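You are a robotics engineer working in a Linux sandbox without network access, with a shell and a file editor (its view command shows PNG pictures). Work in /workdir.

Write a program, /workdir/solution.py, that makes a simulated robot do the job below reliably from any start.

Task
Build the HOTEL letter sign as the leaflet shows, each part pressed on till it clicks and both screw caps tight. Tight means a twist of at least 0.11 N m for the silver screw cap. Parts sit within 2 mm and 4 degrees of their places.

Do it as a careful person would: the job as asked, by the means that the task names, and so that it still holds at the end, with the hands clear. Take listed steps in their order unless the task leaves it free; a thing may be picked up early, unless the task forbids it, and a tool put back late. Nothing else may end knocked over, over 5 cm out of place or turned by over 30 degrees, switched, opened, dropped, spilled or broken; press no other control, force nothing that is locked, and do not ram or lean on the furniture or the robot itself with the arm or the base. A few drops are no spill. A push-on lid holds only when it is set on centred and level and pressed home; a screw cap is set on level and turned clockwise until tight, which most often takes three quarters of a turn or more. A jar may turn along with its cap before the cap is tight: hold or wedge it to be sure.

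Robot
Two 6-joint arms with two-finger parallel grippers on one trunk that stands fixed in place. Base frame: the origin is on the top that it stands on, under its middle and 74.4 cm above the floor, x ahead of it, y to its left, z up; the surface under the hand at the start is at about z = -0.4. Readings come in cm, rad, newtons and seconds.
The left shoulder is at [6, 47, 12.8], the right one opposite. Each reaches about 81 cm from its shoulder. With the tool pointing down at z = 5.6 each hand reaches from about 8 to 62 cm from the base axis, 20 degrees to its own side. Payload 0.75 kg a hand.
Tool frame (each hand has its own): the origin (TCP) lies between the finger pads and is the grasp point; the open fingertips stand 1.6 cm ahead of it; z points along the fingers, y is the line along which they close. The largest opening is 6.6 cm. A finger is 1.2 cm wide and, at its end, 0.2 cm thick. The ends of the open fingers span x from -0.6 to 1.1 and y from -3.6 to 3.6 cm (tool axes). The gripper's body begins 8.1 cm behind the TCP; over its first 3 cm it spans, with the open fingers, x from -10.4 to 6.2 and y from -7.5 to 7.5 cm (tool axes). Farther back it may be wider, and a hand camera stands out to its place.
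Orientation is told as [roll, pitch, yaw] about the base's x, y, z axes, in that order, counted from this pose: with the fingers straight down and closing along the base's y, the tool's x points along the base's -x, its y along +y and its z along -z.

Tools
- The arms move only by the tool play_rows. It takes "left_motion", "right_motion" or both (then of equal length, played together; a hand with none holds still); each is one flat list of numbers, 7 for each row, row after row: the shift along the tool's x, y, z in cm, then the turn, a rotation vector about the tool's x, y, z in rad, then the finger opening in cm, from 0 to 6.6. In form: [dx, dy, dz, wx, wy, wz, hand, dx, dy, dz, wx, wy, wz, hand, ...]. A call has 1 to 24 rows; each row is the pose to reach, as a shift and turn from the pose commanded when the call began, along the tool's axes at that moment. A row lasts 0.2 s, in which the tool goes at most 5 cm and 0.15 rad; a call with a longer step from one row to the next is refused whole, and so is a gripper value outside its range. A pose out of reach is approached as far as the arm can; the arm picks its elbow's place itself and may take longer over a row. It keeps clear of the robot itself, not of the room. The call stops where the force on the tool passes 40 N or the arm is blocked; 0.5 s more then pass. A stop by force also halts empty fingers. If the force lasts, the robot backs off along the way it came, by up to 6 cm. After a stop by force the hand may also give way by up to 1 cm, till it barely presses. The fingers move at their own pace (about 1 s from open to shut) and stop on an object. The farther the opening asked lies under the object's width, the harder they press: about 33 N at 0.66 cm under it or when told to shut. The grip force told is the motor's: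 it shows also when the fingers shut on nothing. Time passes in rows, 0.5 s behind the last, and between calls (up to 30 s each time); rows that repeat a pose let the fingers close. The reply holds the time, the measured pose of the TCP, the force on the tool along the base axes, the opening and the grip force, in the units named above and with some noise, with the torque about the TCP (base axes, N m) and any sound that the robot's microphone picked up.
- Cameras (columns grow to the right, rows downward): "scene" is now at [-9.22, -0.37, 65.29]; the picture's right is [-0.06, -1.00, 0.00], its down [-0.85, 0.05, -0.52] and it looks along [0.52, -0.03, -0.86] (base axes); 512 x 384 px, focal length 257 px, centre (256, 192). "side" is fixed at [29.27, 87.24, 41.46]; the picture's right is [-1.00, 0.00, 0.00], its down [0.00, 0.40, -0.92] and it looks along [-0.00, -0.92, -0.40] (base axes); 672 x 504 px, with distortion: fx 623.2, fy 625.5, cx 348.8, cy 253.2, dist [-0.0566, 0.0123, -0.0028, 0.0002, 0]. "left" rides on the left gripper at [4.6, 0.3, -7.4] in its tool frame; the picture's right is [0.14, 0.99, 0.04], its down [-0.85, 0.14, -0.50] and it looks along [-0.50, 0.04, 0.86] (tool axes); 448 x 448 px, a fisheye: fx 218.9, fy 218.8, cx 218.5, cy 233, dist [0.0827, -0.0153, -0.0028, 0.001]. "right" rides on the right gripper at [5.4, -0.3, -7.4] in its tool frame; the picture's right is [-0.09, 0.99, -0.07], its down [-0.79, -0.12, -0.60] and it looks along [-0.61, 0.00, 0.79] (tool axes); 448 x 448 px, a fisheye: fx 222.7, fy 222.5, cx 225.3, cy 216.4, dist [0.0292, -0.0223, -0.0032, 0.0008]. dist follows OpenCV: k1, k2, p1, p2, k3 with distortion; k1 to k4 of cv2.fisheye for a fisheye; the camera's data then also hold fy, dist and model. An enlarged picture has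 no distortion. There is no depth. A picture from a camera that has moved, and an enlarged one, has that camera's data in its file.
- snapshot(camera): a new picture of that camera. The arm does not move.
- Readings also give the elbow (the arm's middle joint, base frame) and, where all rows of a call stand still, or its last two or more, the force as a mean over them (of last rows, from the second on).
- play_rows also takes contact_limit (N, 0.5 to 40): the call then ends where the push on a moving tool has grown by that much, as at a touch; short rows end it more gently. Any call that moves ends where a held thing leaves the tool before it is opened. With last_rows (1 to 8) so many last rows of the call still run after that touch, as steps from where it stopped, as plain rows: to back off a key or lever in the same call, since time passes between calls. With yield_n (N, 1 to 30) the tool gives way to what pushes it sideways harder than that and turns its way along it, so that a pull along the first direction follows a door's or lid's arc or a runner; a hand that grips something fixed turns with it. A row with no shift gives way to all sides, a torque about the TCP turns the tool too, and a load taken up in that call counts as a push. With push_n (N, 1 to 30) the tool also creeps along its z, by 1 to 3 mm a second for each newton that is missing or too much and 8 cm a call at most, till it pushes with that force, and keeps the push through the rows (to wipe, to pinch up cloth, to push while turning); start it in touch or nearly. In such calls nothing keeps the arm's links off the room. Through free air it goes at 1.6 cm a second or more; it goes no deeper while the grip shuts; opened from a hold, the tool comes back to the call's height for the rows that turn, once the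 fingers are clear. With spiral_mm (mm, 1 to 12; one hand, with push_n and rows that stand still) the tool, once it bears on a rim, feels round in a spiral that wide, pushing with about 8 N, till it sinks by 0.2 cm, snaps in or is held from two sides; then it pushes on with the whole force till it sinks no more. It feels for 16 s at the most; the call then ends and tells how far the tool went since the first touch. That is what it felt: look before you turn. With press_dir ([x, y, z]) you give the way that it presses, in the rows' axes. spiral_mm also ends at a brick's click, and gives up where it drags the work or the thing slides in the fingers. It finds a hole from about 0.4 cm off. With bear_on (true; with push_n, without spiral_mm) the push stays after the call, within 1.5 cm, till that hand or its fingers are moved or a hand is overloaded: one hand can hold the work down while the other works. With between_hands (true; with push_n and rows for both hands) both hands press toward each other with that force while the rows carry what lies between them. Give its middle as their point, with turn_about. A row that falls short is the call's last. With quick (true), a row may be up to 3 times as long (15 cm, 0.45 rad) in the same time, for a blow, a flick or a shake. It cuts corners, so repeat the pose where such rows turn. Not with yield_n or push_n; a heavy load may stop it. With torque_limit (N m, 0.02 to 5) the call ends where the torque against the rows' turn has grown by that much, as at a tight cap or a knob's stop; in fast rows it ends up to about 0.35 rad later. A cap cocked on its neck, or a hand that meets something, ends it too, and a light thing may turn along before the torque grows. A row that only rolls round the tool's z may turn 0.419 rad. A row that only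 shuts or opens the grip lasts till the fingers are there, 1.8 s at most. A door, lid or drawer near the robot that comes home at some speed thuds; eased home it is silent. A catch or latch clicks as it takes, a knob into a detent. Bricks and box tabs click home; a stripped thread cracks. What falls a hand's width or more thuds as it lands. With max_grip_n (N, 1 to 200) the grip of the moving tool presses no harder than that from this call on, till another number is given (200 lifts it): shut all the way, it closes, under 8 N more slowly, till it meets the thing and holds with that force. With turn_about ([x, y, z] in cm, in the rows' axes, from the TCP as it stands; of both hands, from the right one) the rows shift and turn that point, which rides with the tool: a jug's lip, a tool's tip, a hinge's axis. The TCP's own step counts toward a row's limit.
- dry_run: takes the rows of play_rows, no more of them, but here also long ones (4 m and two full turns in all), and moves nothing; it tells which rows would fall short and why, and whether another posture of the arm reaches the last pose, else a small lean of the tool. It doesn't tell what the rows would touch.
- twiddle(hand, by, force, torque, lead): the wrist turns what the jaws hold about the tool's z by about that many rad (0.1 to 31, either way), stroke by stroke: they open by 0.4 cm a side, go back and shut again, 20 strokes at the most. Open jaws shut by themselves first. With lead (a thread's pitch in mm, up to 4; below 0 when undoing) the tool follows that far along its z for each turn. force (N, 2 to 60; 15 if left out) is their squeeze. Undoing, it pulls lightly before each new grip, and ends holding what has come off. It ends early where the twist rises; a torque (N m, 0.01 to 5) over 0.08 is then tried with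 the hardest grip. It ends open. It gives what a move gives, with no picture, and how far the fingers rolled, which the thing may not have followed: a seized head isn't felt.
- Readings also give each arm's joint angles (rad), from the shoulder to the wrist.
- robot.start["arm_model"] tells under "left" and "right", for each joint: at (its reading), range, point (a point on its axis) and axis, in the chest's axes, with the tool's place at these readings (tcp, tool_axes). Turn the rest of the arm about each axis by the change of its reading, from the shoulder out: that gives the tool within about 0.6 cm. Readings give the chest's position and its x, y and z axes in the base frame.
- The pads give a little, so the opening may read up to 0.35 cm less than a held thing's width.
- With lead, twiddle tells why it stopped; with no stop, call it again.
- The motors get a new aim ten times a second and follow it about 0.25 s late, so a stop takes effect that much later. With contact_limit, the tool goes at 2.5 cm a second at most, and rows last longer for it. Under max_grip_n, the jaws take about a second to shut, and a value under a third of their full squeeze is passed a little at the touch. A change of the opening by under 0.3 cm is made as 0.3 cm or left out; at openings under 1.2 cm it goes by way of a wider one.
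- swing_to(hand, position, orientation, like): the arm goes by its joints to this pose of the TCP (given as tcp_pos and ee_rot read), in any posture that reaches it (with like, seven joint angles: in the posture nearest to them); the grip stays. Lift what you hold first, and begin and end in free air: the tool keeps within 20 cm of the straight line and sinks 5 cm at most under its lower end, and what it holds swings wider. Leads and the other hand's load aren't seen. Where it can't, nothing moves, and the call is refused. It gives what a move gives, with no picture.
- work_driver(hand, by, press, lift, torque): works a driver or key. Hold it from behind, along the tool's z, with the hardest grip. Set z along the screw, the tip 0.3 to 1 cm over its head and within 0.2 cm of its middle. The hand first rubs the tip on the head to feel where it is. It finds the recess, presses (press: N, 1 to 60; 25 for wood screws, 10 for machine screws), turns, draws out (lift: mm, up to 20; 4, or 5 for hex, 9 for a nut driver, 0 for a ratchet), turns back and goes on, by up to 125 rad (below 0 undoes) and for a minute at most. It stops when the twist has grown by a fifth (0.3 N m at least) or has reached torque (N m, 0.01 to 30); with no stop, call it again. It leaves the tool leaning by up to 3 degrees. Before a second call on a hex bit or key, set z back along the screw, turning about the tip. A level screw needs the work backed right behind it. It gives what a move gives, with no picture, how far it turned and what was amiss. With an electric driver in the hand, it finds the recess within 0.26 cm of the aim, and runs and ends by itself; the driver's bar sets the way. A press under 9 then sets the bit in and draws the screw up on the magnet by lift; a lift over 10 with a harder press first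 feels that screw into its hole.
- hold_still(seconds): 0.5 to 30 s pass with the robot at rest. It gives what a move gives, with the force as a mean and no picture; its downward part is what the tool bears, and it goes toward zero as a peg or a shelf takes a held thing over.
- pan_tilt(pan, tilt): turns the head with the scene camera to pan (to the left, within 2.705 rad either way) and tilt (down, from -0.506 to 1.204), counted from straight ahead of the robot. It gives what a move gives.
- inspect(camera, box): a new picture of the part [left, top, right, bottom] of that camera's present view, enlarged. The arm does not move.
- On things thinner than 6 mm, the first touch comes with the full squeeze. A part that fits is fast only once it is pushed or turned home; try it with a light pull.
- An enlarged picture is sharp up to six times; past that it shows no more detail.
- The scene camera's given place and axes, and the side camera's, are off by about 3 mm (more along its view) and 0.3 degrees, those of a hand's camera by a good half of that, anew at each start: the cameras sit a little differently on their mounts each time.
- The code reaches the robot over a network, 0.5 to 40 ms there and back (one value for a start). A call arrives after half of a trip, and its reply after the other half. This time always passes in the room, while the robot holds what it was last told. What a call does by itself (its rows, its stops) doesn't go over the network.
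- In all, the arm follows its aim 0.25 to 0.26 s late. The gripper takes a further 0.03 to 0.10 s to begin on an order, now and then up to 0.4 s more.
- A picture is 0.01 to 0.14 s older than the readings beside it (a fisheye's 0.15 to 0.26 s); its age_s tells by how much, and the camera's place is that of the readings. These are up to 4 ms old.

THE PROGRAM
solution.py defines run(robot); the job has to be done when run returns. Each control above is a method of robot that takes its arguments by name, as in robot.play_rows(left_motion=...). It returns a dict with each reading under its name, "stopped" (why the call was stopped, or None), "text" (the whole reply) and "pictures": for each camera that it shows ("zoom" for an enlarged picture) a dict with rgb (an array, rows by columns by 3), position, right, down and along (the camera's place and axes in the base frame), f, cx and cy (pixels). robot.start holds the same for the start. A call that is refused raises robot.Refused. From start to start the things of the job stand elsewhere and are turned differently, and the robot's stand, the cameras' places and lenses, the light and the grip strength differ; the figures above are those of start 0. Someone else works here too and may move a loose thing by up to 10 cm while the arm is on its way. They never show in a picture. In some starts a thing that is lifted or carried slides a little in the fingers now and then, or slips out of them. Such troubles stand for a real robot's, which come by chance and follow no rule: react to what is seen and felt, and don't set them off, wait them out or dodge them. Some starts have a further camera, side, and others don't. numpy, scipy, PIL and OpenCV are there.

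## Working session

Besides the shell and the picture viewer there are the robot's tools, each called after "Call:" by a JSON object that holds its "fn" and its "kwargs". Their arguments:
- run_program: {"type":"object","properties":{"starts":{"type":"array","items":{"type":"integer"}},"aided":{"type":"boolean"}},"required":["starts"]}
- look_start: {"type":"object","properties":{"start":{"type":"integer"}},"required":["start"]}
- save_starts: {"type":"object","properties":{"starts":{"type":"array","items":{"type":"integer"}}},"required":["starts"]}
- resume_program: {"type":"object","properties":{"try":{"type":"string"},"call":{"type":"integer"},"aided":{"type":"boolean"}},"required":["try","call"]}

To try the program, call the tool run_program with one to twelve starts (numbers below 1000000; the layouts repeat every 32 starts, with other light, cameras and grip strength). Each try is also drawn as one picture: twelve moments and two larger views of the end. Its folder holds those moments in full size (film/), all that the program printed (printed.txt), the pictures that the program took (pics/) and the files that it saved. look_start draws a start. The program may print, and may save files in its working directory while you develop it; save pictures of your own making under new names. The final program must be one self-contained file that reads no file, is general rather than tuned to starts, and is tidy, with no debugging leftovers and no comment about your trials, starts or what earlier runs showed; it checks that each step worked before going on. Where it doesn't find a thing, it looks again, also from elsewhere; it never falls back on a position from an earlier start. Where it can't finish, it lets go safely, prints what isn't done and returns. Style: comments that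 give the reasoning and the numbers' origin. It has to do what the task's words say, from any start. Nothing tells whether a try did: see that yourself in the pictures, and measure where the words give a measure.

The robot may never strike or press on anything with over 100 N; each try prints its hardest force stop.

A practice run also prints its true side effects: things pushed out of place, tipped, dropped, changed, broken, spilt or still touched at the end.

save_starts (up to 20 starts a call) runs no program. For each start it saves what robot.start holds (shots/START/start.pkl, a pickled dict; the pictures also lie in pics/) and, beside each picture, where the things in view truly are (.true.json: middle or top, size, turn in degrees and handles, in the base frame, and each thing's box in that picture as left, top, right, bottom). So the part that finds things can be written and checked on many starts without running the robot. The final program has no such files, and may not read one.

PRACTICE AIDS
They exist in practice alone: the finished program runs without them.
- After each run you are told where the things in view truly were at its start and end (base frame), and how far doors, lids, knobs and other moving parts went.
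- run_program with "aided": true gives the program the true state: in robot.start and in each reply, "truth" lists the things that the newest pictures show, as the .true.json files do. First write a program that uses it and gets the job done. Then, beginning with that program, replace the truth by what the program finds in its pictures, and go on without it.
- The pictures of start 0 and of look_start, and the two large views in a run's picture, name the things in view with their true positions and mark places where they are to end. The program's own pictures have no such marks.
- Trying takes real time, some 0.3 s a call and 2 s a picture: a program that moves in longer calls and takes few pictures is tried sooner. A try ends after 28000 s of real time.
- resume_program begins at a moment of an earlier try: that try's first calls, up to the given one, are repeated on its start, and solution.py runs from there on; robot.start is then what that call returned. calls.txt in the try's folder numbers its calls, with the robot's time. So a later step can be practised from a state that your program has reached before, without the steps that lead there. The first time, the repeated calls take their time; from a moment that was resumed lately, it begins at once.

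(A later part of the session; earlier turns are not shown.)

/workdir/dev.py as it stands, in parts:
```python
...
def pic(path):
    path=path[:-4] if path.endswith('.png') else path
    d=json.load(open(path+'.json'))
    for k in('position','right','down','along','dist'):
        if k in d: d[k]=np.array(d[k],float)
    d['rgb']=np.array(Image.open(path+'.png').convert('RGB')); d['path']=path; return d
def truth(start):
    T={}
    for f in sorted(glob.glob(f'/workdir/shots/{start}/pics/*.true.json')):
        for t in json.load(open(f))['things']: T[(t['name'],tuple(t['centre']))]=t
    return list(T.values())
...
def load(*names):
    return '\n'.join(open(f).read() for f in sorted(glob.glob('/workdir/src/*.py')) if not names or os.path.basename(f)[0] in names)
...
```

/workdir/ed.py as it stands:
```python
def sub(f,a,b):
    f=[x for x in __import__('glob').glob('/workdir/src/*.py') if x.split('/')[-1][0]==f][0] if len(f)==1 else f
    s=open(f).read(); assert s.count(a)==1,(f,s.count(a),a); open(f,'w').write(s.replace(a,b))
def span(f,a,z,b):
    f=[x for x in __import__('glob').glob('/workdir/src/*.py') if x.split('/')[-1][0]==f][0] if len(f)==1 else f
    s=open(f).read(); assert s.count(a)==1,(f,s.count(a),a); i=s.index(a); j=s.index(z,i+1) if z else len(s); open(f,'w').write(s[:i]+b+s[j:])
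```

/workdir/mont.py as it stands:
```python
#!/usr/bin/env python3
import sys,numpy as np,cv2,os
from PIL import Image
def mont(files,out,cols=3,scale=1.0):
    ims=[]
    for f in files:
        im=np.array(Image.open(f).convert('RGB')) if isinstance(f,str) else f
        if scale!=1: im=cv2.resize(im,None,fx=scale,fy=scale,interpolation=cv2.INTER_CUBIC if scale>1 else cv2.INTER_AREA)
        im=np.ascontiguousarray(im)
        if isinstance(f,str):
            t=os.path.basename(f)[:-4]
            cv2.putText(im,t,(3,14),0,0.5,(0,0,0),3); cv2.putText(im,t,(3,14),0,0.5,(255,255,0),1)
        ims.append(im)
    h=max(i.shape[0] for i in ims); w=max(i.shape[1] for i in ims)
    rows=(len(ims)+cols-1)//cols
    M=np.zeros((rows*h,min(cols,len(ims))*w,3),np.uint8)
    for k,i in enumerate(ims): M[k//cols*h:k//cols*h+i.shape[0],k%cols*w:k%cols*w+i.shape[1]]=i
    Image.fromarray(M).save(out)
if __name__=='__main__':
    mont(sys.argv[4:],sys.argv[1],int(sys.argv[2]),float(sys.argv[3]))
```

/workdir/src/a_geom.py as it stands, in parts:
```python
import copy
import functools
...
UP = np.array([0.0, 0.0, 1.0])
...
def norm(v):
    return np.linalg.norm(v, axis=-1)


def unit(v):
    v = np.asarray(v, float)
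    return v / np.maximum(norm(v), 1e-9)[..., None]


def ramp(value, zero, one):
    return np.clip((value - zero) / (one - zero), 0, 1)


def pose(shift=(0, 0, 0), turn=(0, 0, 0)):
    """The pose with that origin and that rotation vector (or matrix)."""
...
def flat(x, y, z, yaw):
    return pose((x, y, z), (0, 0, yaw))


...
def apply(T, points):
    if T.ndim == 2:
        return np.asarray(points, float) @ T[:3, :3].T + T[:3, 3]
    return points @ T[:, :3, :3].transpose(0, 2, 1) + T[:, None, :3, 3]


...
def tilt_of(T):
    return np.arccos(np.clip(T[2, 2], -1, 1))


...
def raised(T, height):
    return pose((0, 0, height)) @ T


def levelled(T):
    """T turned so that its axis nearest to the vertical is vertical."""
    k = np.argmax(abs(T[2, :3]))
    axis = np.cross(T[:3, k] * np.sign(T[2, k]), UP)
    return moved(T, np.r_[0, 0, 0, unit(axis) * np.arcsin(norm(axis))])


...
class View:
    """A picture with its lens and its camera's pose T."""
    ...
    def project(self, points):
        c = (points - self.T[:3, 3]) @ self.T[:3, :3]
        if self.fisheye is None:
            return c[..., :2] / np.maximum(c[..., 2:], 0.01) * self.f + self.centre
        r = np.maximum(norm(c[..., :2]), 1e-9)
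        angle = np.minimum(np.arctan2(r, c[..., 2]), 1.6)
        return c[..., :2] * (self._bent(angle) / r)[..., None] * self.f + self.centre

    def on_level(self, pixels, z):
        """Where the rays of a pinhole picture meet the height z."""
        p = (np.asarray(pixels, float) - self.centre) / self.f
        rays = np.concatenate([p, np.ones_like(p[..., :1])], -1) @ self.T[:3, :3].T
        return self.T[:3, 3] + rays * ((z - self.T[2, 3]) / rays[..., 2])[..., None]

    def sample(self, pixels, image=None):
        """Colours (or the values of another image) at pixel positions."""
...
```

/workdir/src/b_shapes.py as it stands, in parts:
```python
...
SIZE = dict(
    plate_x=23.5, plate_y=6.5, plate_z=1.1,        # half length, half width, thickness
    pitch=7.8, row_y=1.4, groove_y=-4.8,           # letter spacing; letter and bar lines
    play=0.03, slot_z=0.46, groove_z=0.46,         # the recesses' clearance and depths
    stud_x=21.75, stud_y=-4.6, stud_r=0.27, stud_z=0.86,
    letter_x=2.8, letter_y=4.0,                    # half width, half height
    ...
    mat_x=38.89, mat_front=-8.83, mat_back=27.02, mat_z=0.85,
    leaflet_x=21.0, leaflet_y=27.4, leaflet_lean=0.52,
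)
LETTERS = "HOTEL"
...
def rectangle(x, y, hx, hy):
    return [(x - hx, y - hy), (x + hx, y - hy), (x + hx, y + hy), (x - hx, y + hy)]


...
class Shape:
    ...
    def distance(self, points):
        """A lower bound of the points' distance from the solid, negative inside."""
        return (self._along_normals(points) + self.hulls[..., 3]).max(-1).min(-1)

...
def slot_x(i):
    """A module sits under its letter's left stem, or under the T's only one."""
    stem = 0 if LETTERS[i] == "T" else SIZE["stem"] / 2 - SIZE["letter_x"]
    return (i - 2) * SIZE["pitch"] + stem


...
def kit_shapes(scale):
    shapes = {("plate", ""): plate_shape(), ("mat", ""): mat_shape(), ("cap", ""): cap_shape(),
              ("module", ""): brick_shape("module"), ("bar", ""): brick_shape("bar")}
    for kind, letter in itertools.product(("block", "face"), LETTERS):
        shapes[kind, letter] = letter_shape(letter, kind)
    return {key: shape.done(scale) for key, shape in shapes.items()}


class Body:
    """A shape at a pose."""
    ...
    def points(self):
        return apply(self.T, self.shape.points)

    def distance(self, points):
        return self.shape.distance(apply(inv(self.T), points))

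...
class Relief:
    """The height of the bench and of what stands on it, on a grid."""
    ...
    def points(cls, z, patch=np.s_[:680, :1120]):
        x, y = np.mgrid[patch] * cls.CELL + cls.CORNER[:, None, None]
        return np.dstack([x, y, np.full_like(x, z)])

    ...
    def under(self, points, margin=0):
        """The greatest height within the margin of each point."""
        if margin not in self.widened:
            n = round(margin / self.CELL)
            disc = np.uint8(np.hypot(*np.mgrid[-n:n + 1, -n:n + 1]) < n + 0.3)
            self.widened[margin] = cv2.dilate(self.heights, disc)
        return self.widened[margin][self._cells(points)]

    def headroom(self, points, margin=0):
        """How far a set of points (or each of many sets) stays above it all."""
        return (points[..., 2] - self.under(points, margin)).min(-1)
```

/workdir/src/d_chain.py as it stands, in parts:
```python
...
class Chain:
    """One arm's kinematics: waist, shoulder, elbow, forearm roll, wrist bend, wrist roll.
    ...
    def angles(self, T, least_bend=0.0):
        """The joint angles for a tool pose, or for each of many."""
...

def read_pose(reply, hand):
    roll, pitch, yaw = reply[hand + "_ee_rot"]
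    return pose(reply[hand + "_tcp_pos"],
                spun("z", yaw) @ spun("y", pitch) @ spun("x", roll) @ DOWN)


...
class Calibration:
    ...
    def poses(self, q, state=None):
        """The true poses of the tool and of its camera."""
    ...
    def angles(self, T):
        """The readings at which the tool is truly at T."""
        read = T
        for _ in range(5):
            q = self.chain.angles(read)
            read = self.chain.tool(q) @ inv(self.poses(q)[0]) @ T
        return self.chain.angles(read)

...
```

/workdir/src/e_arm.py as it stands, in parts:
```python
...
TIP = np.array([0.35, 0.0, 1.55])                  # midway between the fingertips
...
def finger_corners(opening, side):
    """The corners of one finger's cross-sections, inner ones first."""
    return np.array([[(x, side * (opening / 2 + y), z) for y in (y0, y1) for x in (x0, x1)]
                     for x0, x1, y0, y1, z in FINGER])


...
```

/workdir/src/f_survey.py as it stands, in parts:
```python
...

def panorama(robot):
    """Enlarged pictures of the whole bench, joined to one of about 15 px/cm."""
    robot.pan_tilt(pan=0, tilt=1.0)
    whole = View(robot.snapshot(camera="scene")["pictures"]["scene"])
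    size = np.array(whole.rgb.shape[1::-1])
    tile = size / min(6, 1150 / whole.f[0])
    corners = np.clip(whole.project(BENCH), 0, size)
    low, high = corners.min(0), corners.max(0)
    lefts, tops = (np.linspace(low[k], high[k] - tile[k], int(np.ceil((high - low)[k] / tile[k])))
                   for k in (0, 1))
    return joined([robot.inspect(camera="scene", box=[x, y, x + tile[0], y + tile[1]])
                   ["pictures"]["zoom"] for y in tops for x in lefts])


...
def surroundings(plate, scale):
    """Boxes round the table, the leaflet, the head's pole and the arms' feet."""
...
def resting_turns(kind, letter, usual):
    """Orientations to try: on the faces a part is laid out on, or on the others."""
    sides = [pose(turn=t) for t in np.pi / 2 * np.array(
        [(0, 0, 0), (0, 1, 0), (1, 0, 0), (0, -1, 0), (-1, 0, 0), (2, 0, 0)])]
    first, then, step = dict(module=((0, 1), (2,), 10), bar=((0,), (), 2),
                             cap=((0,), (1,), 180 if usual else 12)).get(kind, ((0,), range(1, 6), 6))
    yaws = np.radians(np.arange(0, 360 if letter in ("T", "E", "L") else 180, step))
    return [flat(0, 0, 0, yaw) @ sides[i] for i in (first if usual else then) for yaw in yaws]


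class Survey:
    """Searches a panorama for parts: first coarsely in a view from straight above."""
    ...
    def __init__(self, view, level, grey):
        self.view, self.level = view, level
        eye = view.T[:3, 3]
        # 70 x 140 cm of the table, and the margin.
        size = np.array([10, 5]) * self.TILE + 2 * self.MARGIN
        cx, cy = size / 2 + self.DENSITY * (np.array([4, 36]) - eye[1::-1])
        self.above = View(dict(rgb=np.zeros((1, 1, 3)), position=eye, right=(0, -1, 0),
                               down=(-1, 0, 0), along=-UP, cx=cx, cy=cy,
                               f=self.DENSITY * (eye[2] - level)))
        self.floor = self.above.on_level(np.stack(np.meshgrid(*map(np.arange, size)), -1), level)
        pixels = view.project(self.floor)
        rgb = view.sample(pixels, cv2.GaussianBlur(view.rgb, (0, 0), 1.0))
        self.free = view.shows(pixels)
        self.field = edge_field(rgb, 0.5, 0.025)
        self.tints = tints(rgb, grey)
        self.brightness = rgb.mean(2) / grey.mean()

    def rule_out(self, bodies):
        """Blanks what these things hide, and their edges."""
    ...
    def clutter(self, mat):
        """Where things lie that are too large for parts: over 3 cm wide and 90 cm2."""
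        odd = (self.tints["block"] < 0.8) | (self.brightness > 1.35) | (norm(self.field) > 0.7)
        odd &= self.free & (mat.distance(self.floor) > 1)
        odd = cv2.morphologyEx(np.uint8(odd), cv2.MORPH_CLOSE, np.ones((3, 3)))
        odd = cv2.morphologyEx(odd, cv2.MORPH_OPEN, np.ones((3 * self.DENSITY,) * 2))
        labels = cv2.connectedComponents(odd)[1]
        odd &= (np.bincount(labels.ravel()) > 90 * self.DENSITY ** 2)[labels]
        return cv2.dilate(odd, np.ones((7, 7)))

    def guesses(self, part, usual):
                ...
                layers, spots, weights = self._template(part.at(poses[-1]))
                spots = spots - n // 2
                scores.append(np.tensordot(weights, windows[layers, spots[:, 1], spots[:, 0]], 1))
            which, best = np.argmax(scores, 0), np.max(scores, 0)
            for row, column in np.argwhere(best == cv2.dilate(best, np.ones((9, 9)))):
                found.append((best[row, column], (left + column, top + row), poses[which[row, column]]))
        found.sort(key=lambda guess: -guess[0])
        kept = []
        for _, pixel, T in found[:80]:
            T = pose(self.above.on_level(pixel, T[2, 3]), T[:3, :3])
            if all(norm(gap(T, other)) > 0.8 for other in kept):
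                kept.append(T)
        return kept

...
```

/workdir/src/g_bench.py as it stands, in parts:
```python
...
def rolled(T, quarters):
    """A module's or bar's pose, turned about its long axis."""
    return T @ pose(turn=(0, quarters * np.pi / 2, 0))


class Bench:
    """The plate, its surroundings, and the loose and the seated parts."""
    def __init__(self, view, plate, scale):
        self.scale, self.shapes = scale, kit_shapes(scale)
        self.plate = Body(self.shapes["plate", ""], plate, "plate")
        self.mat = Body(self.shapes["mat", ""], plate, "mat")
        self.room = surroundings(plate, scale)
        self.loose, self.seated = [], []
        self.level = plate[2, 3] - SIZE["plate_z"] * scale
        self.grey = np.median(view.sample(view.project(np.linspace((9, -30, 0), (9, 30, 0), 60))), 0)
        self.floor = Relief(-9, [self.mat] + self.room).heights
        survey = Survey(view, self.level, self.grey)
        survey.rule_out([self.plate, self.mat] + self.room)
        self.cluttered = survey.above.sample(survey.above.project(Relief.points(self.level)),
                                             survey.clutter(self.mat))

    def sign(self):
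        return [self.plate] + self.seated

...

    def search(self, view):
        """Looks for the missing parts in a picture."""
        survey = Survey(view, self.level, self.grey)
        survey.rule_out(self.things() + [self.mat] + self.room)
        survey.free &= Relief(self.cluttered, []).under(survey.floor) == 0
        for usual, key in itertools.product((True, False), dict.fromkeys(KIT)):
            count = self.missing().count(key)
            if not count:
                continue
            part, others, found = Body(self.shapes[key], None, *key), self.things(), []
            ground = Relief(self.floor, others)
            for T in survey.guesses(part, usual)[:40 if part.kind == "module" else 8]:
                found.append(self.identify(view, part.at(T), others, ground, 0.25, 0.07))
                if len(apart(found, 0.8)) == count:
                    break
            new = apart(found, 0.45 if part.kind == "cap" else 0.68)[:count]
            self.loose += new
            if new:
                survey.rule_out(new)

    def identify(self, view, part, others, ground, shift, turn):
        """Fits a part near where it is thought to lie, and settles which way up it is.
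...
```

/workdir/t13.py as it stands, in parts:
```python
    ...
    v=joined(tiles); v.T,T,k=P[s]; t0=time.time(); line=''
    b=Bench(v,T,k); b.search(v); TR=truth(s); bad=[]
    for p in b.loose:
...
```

View /workdir/v/b.png

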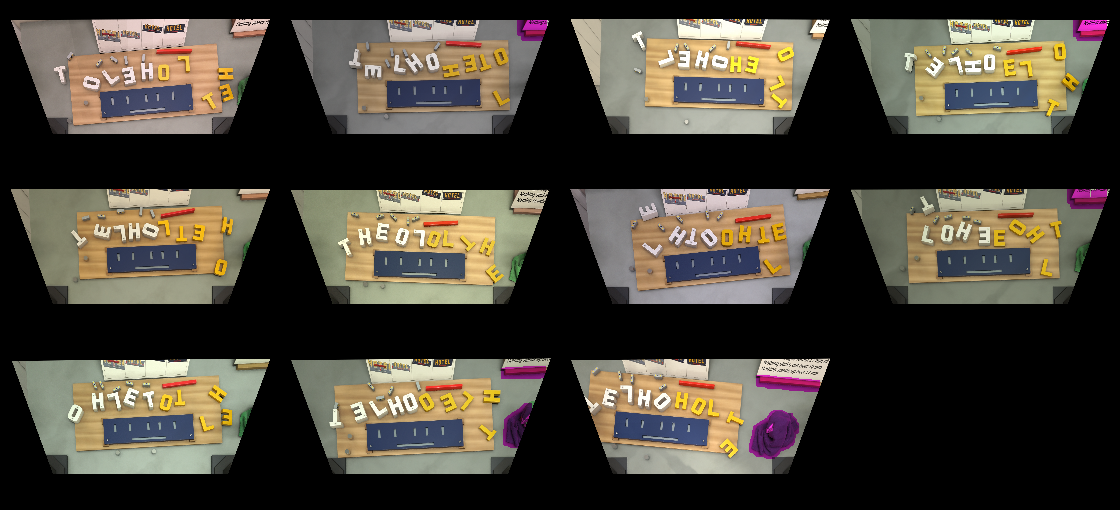

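```bash
cd /workdir && python3 - <<'E'
from ed import *
sub('f','''        self.brightness = rgb.mean(2) / grey.mean()
''','')
sub('f','''(self.brightness > 1.35) | (norm(self.field) > 0.7)''','''(cv2.blur(norm(self.field), (11, 11)) > 0.3)''')
sub('f','''        odd = cv2.morphologyEx(np.uint8(odd), cv2.MORPH_CLOSE, np.ones((3, 3)))
        odd = cv2.morphologyEx(odd,''','''        odd = cv2.morphologyEx(np.uint8(odd),''')
sub('f','found[:80]','found[:120]')
sub('b','leaflet_x=21.0','leaflet_x=21.6')
span('g','''        survey = Survey(view, self.level, self.grey)
        survey.rule_out([self.plate, self.mat]''','    def sign','''        self.cluttered = 0
        survey = self.search(view, KIT[:11])
        pixels = survey.above.project(Relief.points(self.level))
        self.cluttered = survey.above.sample(pixels, survey.clutter(self.mat))

''')
sub('g','def search(self, view):','def search(self, view, keys):')
sub('g','dict.fromkeys(KIT)','dict.fromkeys(keys)')
sub('g','''                survey.rule_out(new)
''','''                survey.rule_out(new)
        return survey
''')
sub('g','[:40 if','[:100 if')
E
sed -i 's/b.search(v)/b.search(v,KIT); WW[s]=(T,k,v.T,b.cluttered,[(p.kind,p.letter,p.T) for p in b.loose]); pickle.dump(WW,open("worlds.pkl","wb"))/; s/CL=\[\]/CL=[]; WW={}/' t13.py
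export OMP_NUM_THREADS=1 OPENBLAS_NUM_THREADS=1; time python3 t13.py | sed 's/ E H O T L//g; s/ [0-4]\?[0-9]-//g'; python3 - <<'E'
from dev import *
exec(load(*'abcd'))
st=pickle.load(open('shots/0/start.pkl','rb'))
for h in('left','right'):
    c=Chain(st['arm_model'][h],np.array(st['chest position'])); print(c.links,c.limits.T,c.angles(read_pose(st,h)),c.angles(np.array([read_pose(st,h)]*2))[1])
E
```

```text
0 9  ba91 mo97 92 85 94 94- 92 ca82 78 [] []
1 8  ba85 mo83 95 90 89 92 ca81 72 [] []
11 8  ba88 mo90 94 97 51- 51- 86 94 ca73 72 [] []
17 9  ba91 mo92 95 95 97 91 ca87 73 [] []
2 9  ba90 mo92 96 92 93 92 ca86 70 [] []
3 8  ba93 mo96 95 95 97 96 ca72 75 [] []
30 10  ba92 mo96 94 56- 95 91 57- 96- 50- 93 ca90 79 [] []
7 10  ba89 mo93 94 94 95 89 ca87 51 [] []
24 10  ba91 mo96 95 59- 91 55- 94 57- 90 ca70 71 [] []
5 12  ba89 mo95 87 97 95 51- 71 53- 93 ca82 82 [] []
8 11  ba74 60- mo96 95 96 96 51- 93 ca79 79 [] []
[30.588 29.997 19.975] [[-3.054 -1.619 -0.161 -3.054 -1.833 -3.055]
 [ 3.054  1.418  2.911  3.055  2.199  3.054]] [-0.859  0.214  1.152  0.001  1.797 -0.857] [-0.859  0.214  1.152  0.001  1.797 -0.857]
[30.593 29.994 19.967] [[-3.054 -1.62  -0.159 -3.055 -1.834 -3.054]
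 [ 3.054  1.417  2.913  3.054  2.198  3.055]] [0.976 0.867 0.419 0.    1.881 0.969] [0.976 0.867 0.419 0.    1.881 0.969]
real	1m51.661s
user	1m50.454s
sys	0m1.632s
```

```bash
cd /workdir
cat > src/h_plan.py <<'E'


# --------------------------------------------------------------------------
# Planning grasps. A part that no single grasp brings to its seat, because it
# lies on its side or on the other arm's half, is set down and taken anew.
# --------------------------------------------------------------------------

SLACK = 0.8                                        # how much wider than the part the fingers open
EARLY_RELEASE = 0.35                               # a brick let go this far from upright rights itself


def seats_of(kind, i, scale):
    """Where the i-th part of a kind belongs on the plate: all poses that look alike."""
    s, x = SIZE, (i - 2) * SIZE["pitch"]
    place = dict(module=(slot_x(i), s["row_y"], s["module_z"] / 2 - s["slot_z"]),
                 block=(x, s["row_y"], s["block_z"] / 2),
                 face=(x, s["row_y"], s["block_z"] + s["face_z"] / 2),
                 bar=(0, s["groove_y"], s["bar_z"] / 2 - s["groove_z"]),
                 cap=((2 * i - 1) * s["stud_x"], s["stud_y"], s["cap_z"] / 2))[kind]
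    ways = 12 if kind == "cap" else 1 if kind in ("block", "face") and LETTERS[i] in "TEL" else 2
    seats = [flat(*np.multiply(place, scale), 2 * np.pi * k / ways) for k in range(ways)]
    if kind == "bar":
        return [rolled(T @ flat(0, 0, 0, np.pi / 2), k) for T in seats for k in (0, 2)]
    return seats


def pinches(kind, letter):
    """Pairs of faces to grip: the middle's x and y, the direction between them, their distance."""
    s, (X, Y, Z) = SIZE, np.eye(3)
    if kind == "cap":
        return [(0, 0, X, 2 * s["cap_r"]), (0, 0, Y, 2 * s["cap_r"]),
                (0, 0, unit(X + Y), 2 * s["cap_r"]), (0, 0, unit(X - Y), 2 * s["cap_r"])]
    if kind == "module":
        return ([(0, 0, Y, 2 * s["module_y"]), (0, 0, Z, s["module_z"])]
                + [(0, y, X, 2 * s["module_x"]) for y in (-1.1, 0, 1.1)])
    if kind == "bar":
        # Too long to be taken by its ends, it is gripped askew to be rolled over.
        return [(0, y, way, width) for y in (-5, -2.5, 0, 2.5, 5) for way, width in
                [(X, 2 * s["bar_x"])] + [(unit(Z + k * X), s["bar_z"] * np.hypot(1, k))
                                         for k in (-0.38, 0, 0.38)]]
    stem, beam, wide = s["stem"], s["beam"], 2 * s["letter_x"]
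    x, y = (wide - stem) / 2, s["letter_y"] - beam / 2
    return dict(
        H=[(0, k, X, wide) for k in (-y, 0, y)] + [(j, k, X, stem) for j in (-x, x) for k in (-2.5, 2.5)]
        + [(0, 0, Y, beam)],
        O=[(0, k, X, wide) for k in (-1.6, 0, 1.6)] + [(j, 0, X, stem) for j in (-x, x)]
        + [(0, k, Y, beam) for k in (-y, y)],
        T=[(0, 0, X, stem), (0, -2.5, X, stem), (0, y, X, wide), (-2.2, y, Y, beam), (2.2, y, Y, beam)],
        E=[((s["e_beam"] - wide / 2) / 2, 0, X, s["e_beam"] + wide / 2), (0, y, X, wide), (0, -y, X, wide)]
        + [(0.7, k, Y, beam) for k in (-y, 0, y)],
        L=[(-x, -0.4, X, stem), (-x, 2.5, X, stem), (0, -y, X, wide), (0.7, -y, Y, beam)])[letter]


def hand_points(opening):
    """Points on the last 4.5 cm of the fingers, and coarser ones on the rest of the hand."""
    ends, rest = [], []
    for side in (-1, 1):
        corners = finger_corners(opening, side)
        rings = np.hstack([corners, (corners[:, ::2] + corners[:, 1::2]) / 2])
        ends += [*np.linspace(rings[0], rings[1], 5)[:-1], *np.linspace(rings[1], rings[2], 5)]
        rest += list(corners[3:])
    # The body, as the task gives it, and the camera's housing.
    outline = np.array(rectangle(-2.1, 0, 8.3, 7.5))
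    outline = np.linspace(outline, np.roll(outline, 1, 0), 9)[1:].reshape(-1, 2)
    rest += [np.insert(outline, 2, -8.1, 1), np.insert(outline[::2], 2, -14, 1),
             np.linspace((7.2, -2.4, -6.1), (7.2, 2.4, -6.1), 3)]
    return np.vstack(ends), np.vstack(rest)


@functools.lru_cache(None)
class Grasps:
    """All ways to hold a shape: each pinch, from all round its closing axis, at two depths."""

    # How far the fingertips reach past the part's middle. They have to stay
    # some 3 mm above what the part lies on or sinks into.
    DEPTHS = dict(module=(-0.1, -0.28), block=(0.1, -0.45), face=(0.15, 0.0), bar=(0.0, -0.2),
                  cap=(0.1, -0.2))

    def __init__(self, shape, kind, letter, scale):
        rows = []
        for x, y, way, width in pinches(kind, letter):
            middle, width = scale * np.array([x, y, 0]), scale * width
            ends, rest = hand_points(width + SLACK)
            first = -UP if way[2] == 0 else np.cross(way, (0, 1, 0))
            for angle, closing, (shallow, depth) in itertools.product(
                    np.radians(np.arange(0, 360, 10)), (way, -way), enumerate(self.DEPTHS[kind])):
                ahead = apply(pose(turn=angle * way), first)
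                G = pose(middle + depth * ahead, np.c_[np.cross(closing, ahead), closing, ahead]) @ pose(-TIP)
                room = shape.distance(apply(G, ends)).min()
                if room > 0.1 and shape.distance(apply(G, rest)).min() > 1:
                    rows.append((G, width, norm(middle), 0.3 * shallow + ramp(room, 0.3, 0.1),
                                 apply(G, ends), apply(G, rest)))
        self.poses, self.widths, self.offsets, self.flaws, self.ends, self.rest = map(np.array, zip(*rows))

    def costs(self, T, relief, arms, care=1):
        """How awkward each arm and grasp is with the part at T; infinite if impossible."""
        tools = T @ self.poses
        lean = np.arccos(np.clip(-tools[:, 2, 2], -1, 1))
        costs, some = np.full((len(arms), len(tools)), np.inf), lean < 1.2
        for cost, arm in zip(costs, arms):
            cost[some] = arm.chain.strain(tools[some])
        some = np.isfinite(costs).any(0)
        ends, rest = apply(T, self.ends[some]), apply(T, self.rest[some])
        blocked = (relief.headroom(ends, 0.125) < 0.2) | (relief.headroom(rest, 1.25) < 0.8)
        costs[:, some] += (np.where(blocked, np.inf, 0) + 0.6 * (relief.headroom(ends, 0.375) < 0.2)
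                           + ramp(relief.headroom(rest, 2.5), 2.5, 0.5))
        return costs + self.flaws + care * (1.5 * lean ** 2 + 0.15 * self.offsets)


def stable_turns(shape):
    """The ways a shape can stand, each with its height as a multiple of its footing."""
    for side in SIDES:
        corners = apply(side, shape.corners)
        foot = corners[corners[:, 2] < corners[:, 2].min() + 0.01]
        footing = min(foot[:, :2].max(0).min(), -foot[:, :2].min(0).max())
        if -foot[0, 2] < 9 * footing:
            yield side, -foot[0, 2] / footing


def free_places(part, relief, level):
    """Poses on flat, free ground, mostly between the arms, with a cost for tall ones."""
    rng, places = np.random.default_rng(0), []
    ways = list(stable_turns(part.shape))
    for side, tallness in ways[:1] if tilt_of(part.T) < 0.7 else ways:
        half = abs(apply(side, part.shape.corners)).max(0)
        patch = np.mgrid[-1:1:12j, -1:1:12j, 0:1].reshape(3, -1).T * (half + 0.6)
        found = []
        for x, y, yaw in rng.uniform((8, -1, -np.pi), (50, 1, np.pi), (3000, 3)):
            T = flat(x, 10 * y + 25 * y ** 5, 0, yaw)
            heights = relief.under(apply(T, patch))
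            if np.ptp(heights) < 0.05 and heights[0] < level + 1.5:
                found.append((raised(T, heights[0] + half[2]) @ side, ramp(tallness, 1.5, 3)))
                if len(found) == (200 if tilt_of(part.T) < 0.7 else 70):
                    break
        places += found
    return places


Move = collections.namedtuple("Move", "part arm grasp width target last")


def direct_cost(bench, arms, part, seats):
    grasps, relief = Grasps(part.shape, part.kind, part.letter, bench.scale), bench.relief(part)
    return (grasps.costs(part.T, relief, arms)
            + np.min([grasps.costs(bench.plate.T @ T, relief, arms, 4) for T in seats], 0)).min()


def plan(bench, arms, part, seats):
    """The first move on the cheapest way of a part to its seat, or None."""
    grasps, relief = Grasps(part.shape, part.kind, part.letter, bench.scale), bench.relief(part)
    take = grasps.costs(part.T, relief, arms)
    targets = [bench.plate.T @ T for T in seats]
    onward = np.array([grasps.costs(T, relief, arms, 4) for T in targets])
    if (take + onward).min() > REGRASP_COST:
        puts, retakes = [], []
        for T, extra in free_places(part, relief, bench.level):
            retake = grasps.costs(T, relief, arms)
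            rolls = part.kind in ("module", "bar") and abs(T[2, 2]) > 0.9 > abs(part.T[2, 2]) + 0.2
            for angle in (0, -EARLY_RELEASE, EARLY_RELEASE) if rolls else (0,):
                early = T @ pose(turn=(0, angle, 0))
                targets.append(raised(early, -relief.headroom(apply(early, part.shape.corners))))
                puts.append(grasps.costs(targets[-1], relief, arms) + 0.4 if angle else retake)
                retakes.append(retake + extra + REGRASP_COST)
        finish = onward
        for _ in range(3 if puts else 0):
            rest = (np.array(retakes) + onward.min(0)).min((1, 2), keepdims=True)
            onward = np.vstack([finish, puts + rest])
    total = take + onward
    k, a, g = np.unravel_index(total.argmin(), total.shape)
    if np.isfinite(total[k, a, g]):
        plan.cost = total[k, a, g]
        return Move(part, arms[a], grasps.poses[g], grasps.widths[g], targets[k], k < len(seats))
    return None
E
python3 - <<'E'
from ed import *
sub('h','EARLY_RELEASE = 0.35 ','REGRASP_COST = 2.5                                 # on the scale of Grasps.costs\nEARLY_RELEASE = 0.35 ')
sub('a','import copy','import collections\nimport copy')
span('f','''    sides = [pose(turn=t)''','    first, then','')
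sub('f','sides[i]','SIDES[i]')
sub('f','\n\ndef panorama','''SIDES = [pose(turn=np.pi / 2 * np.array(quarters)) for quarters in  # the six ways to lie
         ((0, 0, 0), (0, 1, 0), (1, 0, 0), (0, -1, 0), (-1, 0, 0), (2, 0, 0))]


def panorama''')
sub('d','''

def read_pose''','''
    def strain(self, poses):
        """0 for easy poses, up to 1 for a stretched arm or wrist, infinite beyond that."""
        q = self.angles(poses)
        spare = np.minimum(q - self.limits[:, 0], self.limits[:, 1] - q)
        easy = (spare > (0.2, 0.08, 0.2, 1.0, 0.12, 0.3)).all(1) & (q[:, 2] > 0.45) & (q[:, 4] > 0.35)
        return np.where(easy, ramp(q[:, 2], 0.8, 0.45) ** 2 + ramp(q[:, 4], 0.7, 0.35)
                        + 0.04 * abs(q[:, 5]), np.inf)


def read_pose''')
E
cat > t15.py <<'E'
from dev import *
import time,sys,types
exec(load(*'abcdefgh'))
st=pickle.load(open('shots/0/start.pkl','rb'))
arms=[types.SimpleNamespace(name=h,chain=Chain(st['arm_model'][h],np.array(st['chest position']))) for h in('left','right')]
WW=pickle.load(open('worlds.pkl','rb'))
def world(s):
    b=Bench.__new__(Bench)
    if s in WW: T,k,_,cl,L=WW[s]
    else:
        TR=truth(s); bar=[t for t in TR if 'bar' in t['name']][0]; k=bar['size'][0]/18; z=bar['foot_top_z'][0]+1.1*k; cl=0
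        v=View(pic(glob.glob(f'shots/{s}/pics/*scene.png')[0])); im=v.rgb
        c=max(cv2.findContours(((im[...,2]>im[...,0]*1.25)&(im[...,2]>im[...,1]*1.15)).astype('u1'),cv2.RETR_EXTERNAL,cv2.CHAIN_APPROX_NONE)[0],key=cv2.contourArea)[:,0]
        (x,y),(w,h),a=cv2.minAreaRect(v.on_level(c,z)[:,:2].astype('f4')); T=flat(x+.3,y,z,np.radians(a if w>h else a+90)%np.pi-np.pi); L=[]
        for t in TR:
            w=t['name'].split(); kind=w[-1]; P=flat(*(np.array(t['centre'])-[0,0,.23*(kind=='block')]),np.radians(t['yaw'])+(kind=='bar')*np.pi/2)
            if t['tilt']==90: P=rolled(P,(-1)**len(L))
            L.append((kind,w[2].upper() if len(w)==4 else '',P))
    b.scale=k; b.shapes=kit_shapes(k); b.plate=Body(b.shapes['plate',''],T,'plate'); b.mat=Body(b.shapes['mat',''],T,'mat'); b.room=surroundings(T,k); b.seated=[]; b.level=T[2,3]-1.1*k
    b.floor=Relief(-9,[b.mat]+b.room).heights; b.cluttered=cl; b.loose=[Body(b.shapes[a,c],P,a,c) for a,c,P in L]; return b
lean=lambda T:int(round(180-np.degrees(tilt_of(T))))
if __name__=='__main__':
  for s in map(int,sys.argv[1:]):
    b=world(s); t0=time.time(); out=[]; n=0; Grasps.cache_clear()
    for kind,cnt in(('module',5),('block',5),('face',5),('bar',1),('cap',2)):
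        todo=list(range(cnt))
        while todo:
            opts=[(min(direct_cost(b,arms,p,seats_of(kind,i,b.scale)),9),i,j) for i in todo for j,p in enumerate(b.loose) if p.kind==kind and p.letter in('',LETTERS[i])]
            if not opts: break
            _,i,j=min(opts); p=b.loose[j]; todo.remove(i); o=[]
            for hop in range(5):
                m=plan(b,arms,p,seats_of(kind,i,b.scale))
                if not m: o.append('NONE'); break
                n+=1; o.append('%s%d/%d'%(m.arm.name[0],lean(p.T@m.grasp),lean(m.target@m.grasp))+('' if m.last else '@%d,%d'%tuple(m.target[:2,3]))+('(%.1f)'%plan.cost if not hop else '')); p.T=levelled(m.target)
                p.T=raised(p.T,-b.relief(p).headroom(apply(p.T,p.shape.corners))) if not m.last else p.T
                if m.last: break
            b.loose.remove(p); b.seated.append(p)
            if len(o)>1 or not m or plan.cost>1.5: out.append(kind[:2]+p.letter+':'+' '.join(o))
    print(s,n,'%ds'%(time.time()-t0),' | '.join(out),flush=True)
E
export OMP_NUM_THREADS=1 OPENBLAS_NUM_THREADS=1; (python3 t15.py 0 1 2 >o1 & python3 t15.py 5 8 24 >o2; wait; cat o1 o2)
```

```text
0 27 25s mo:l10/10@31,31(6.9) l30/40@24,1 l0/0 | mo:l30/40@24,1(4.2) r0/0 | mo:l30/40@26,24(6.4) l10/10 | mo:r20/20@19,8(7.2) l40/30@22,2 r0/0 | blL:l0/0@11,1(4.6) r10/10 | faH:r3/10@37,1(2.8) l0/0 | ba:r10/10(3.1) | ca:l30/30@35,-5(4.5) r0/0
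1 24 23s mo:l20/50@28,29(5.9) l0/0 | mo:l10/10@25,33(7.0) l30/40@28,29 l0/0 | mo:l30/40@26,6(4.5) r10/10 | mo:r30/40@30,-1(4.7) r0/0 | mo:l30/40@26,6(4.4) r10/10 | blL:r20/20(4.2) | blE:l0/0@12,-1(2.9) r0/0 | faH:r10/10(2.6) | ba:NONE | ca:r20/20(2.0)
2 28 23s mo:r20/20@18,-8(7.1) l30/40@25,10 l0/0 | mo:l30/30@32,-1(9.5) l30/40@26,6 r10/10 | mo:l30/40@26,6(4.6) r10/10 | mo:l30/40@29,-1(4.8) r0/0 | blE:l0/0@15,1(2.9) r0/0 | blL:l0/0@15,1(4.4) r0/0 | faH:r9/0@12,-1(2.6) l0/0 | ba:r0/0(2.8) | ca:l10/10@13,3(2.6) r0/0
5 25 24s mo:l20/20(2.1) | mo:l20/50@24,-7(5.5) l10/10 | mo:l0/0@47,34(6.8) l30/40@24,-7 r0/0 | mo:r30/30@29,-26(7.9) r30/40@24,-7 r0/0 | blL:l20/20(4.3) | faL:r0/0(1.5) | faO:r10/10@12,-1(2.7) l0/0 | faH:r0/0@12,-2(2.6) l0/0 | ca:l30/30(3.5)
8 20 18s mo:l20/20(1.7) | mo:l20/20(1.9) | faL:r10/10(2.1) | faE:l20/20(2.2) | faT:r0/0@12,-2(2.6) l0/0 | ba:r30/30@38,0(7.2) l0/0
24 19 17s mo:l20/20(1.7) | mo:r20/20(2.5) | blE:r20/20(2.3) | blL:l0/0@15,1(4.4) r0/0 | faH:r0/0@12,-1(2.6) l0/0 | ba:NONE
```

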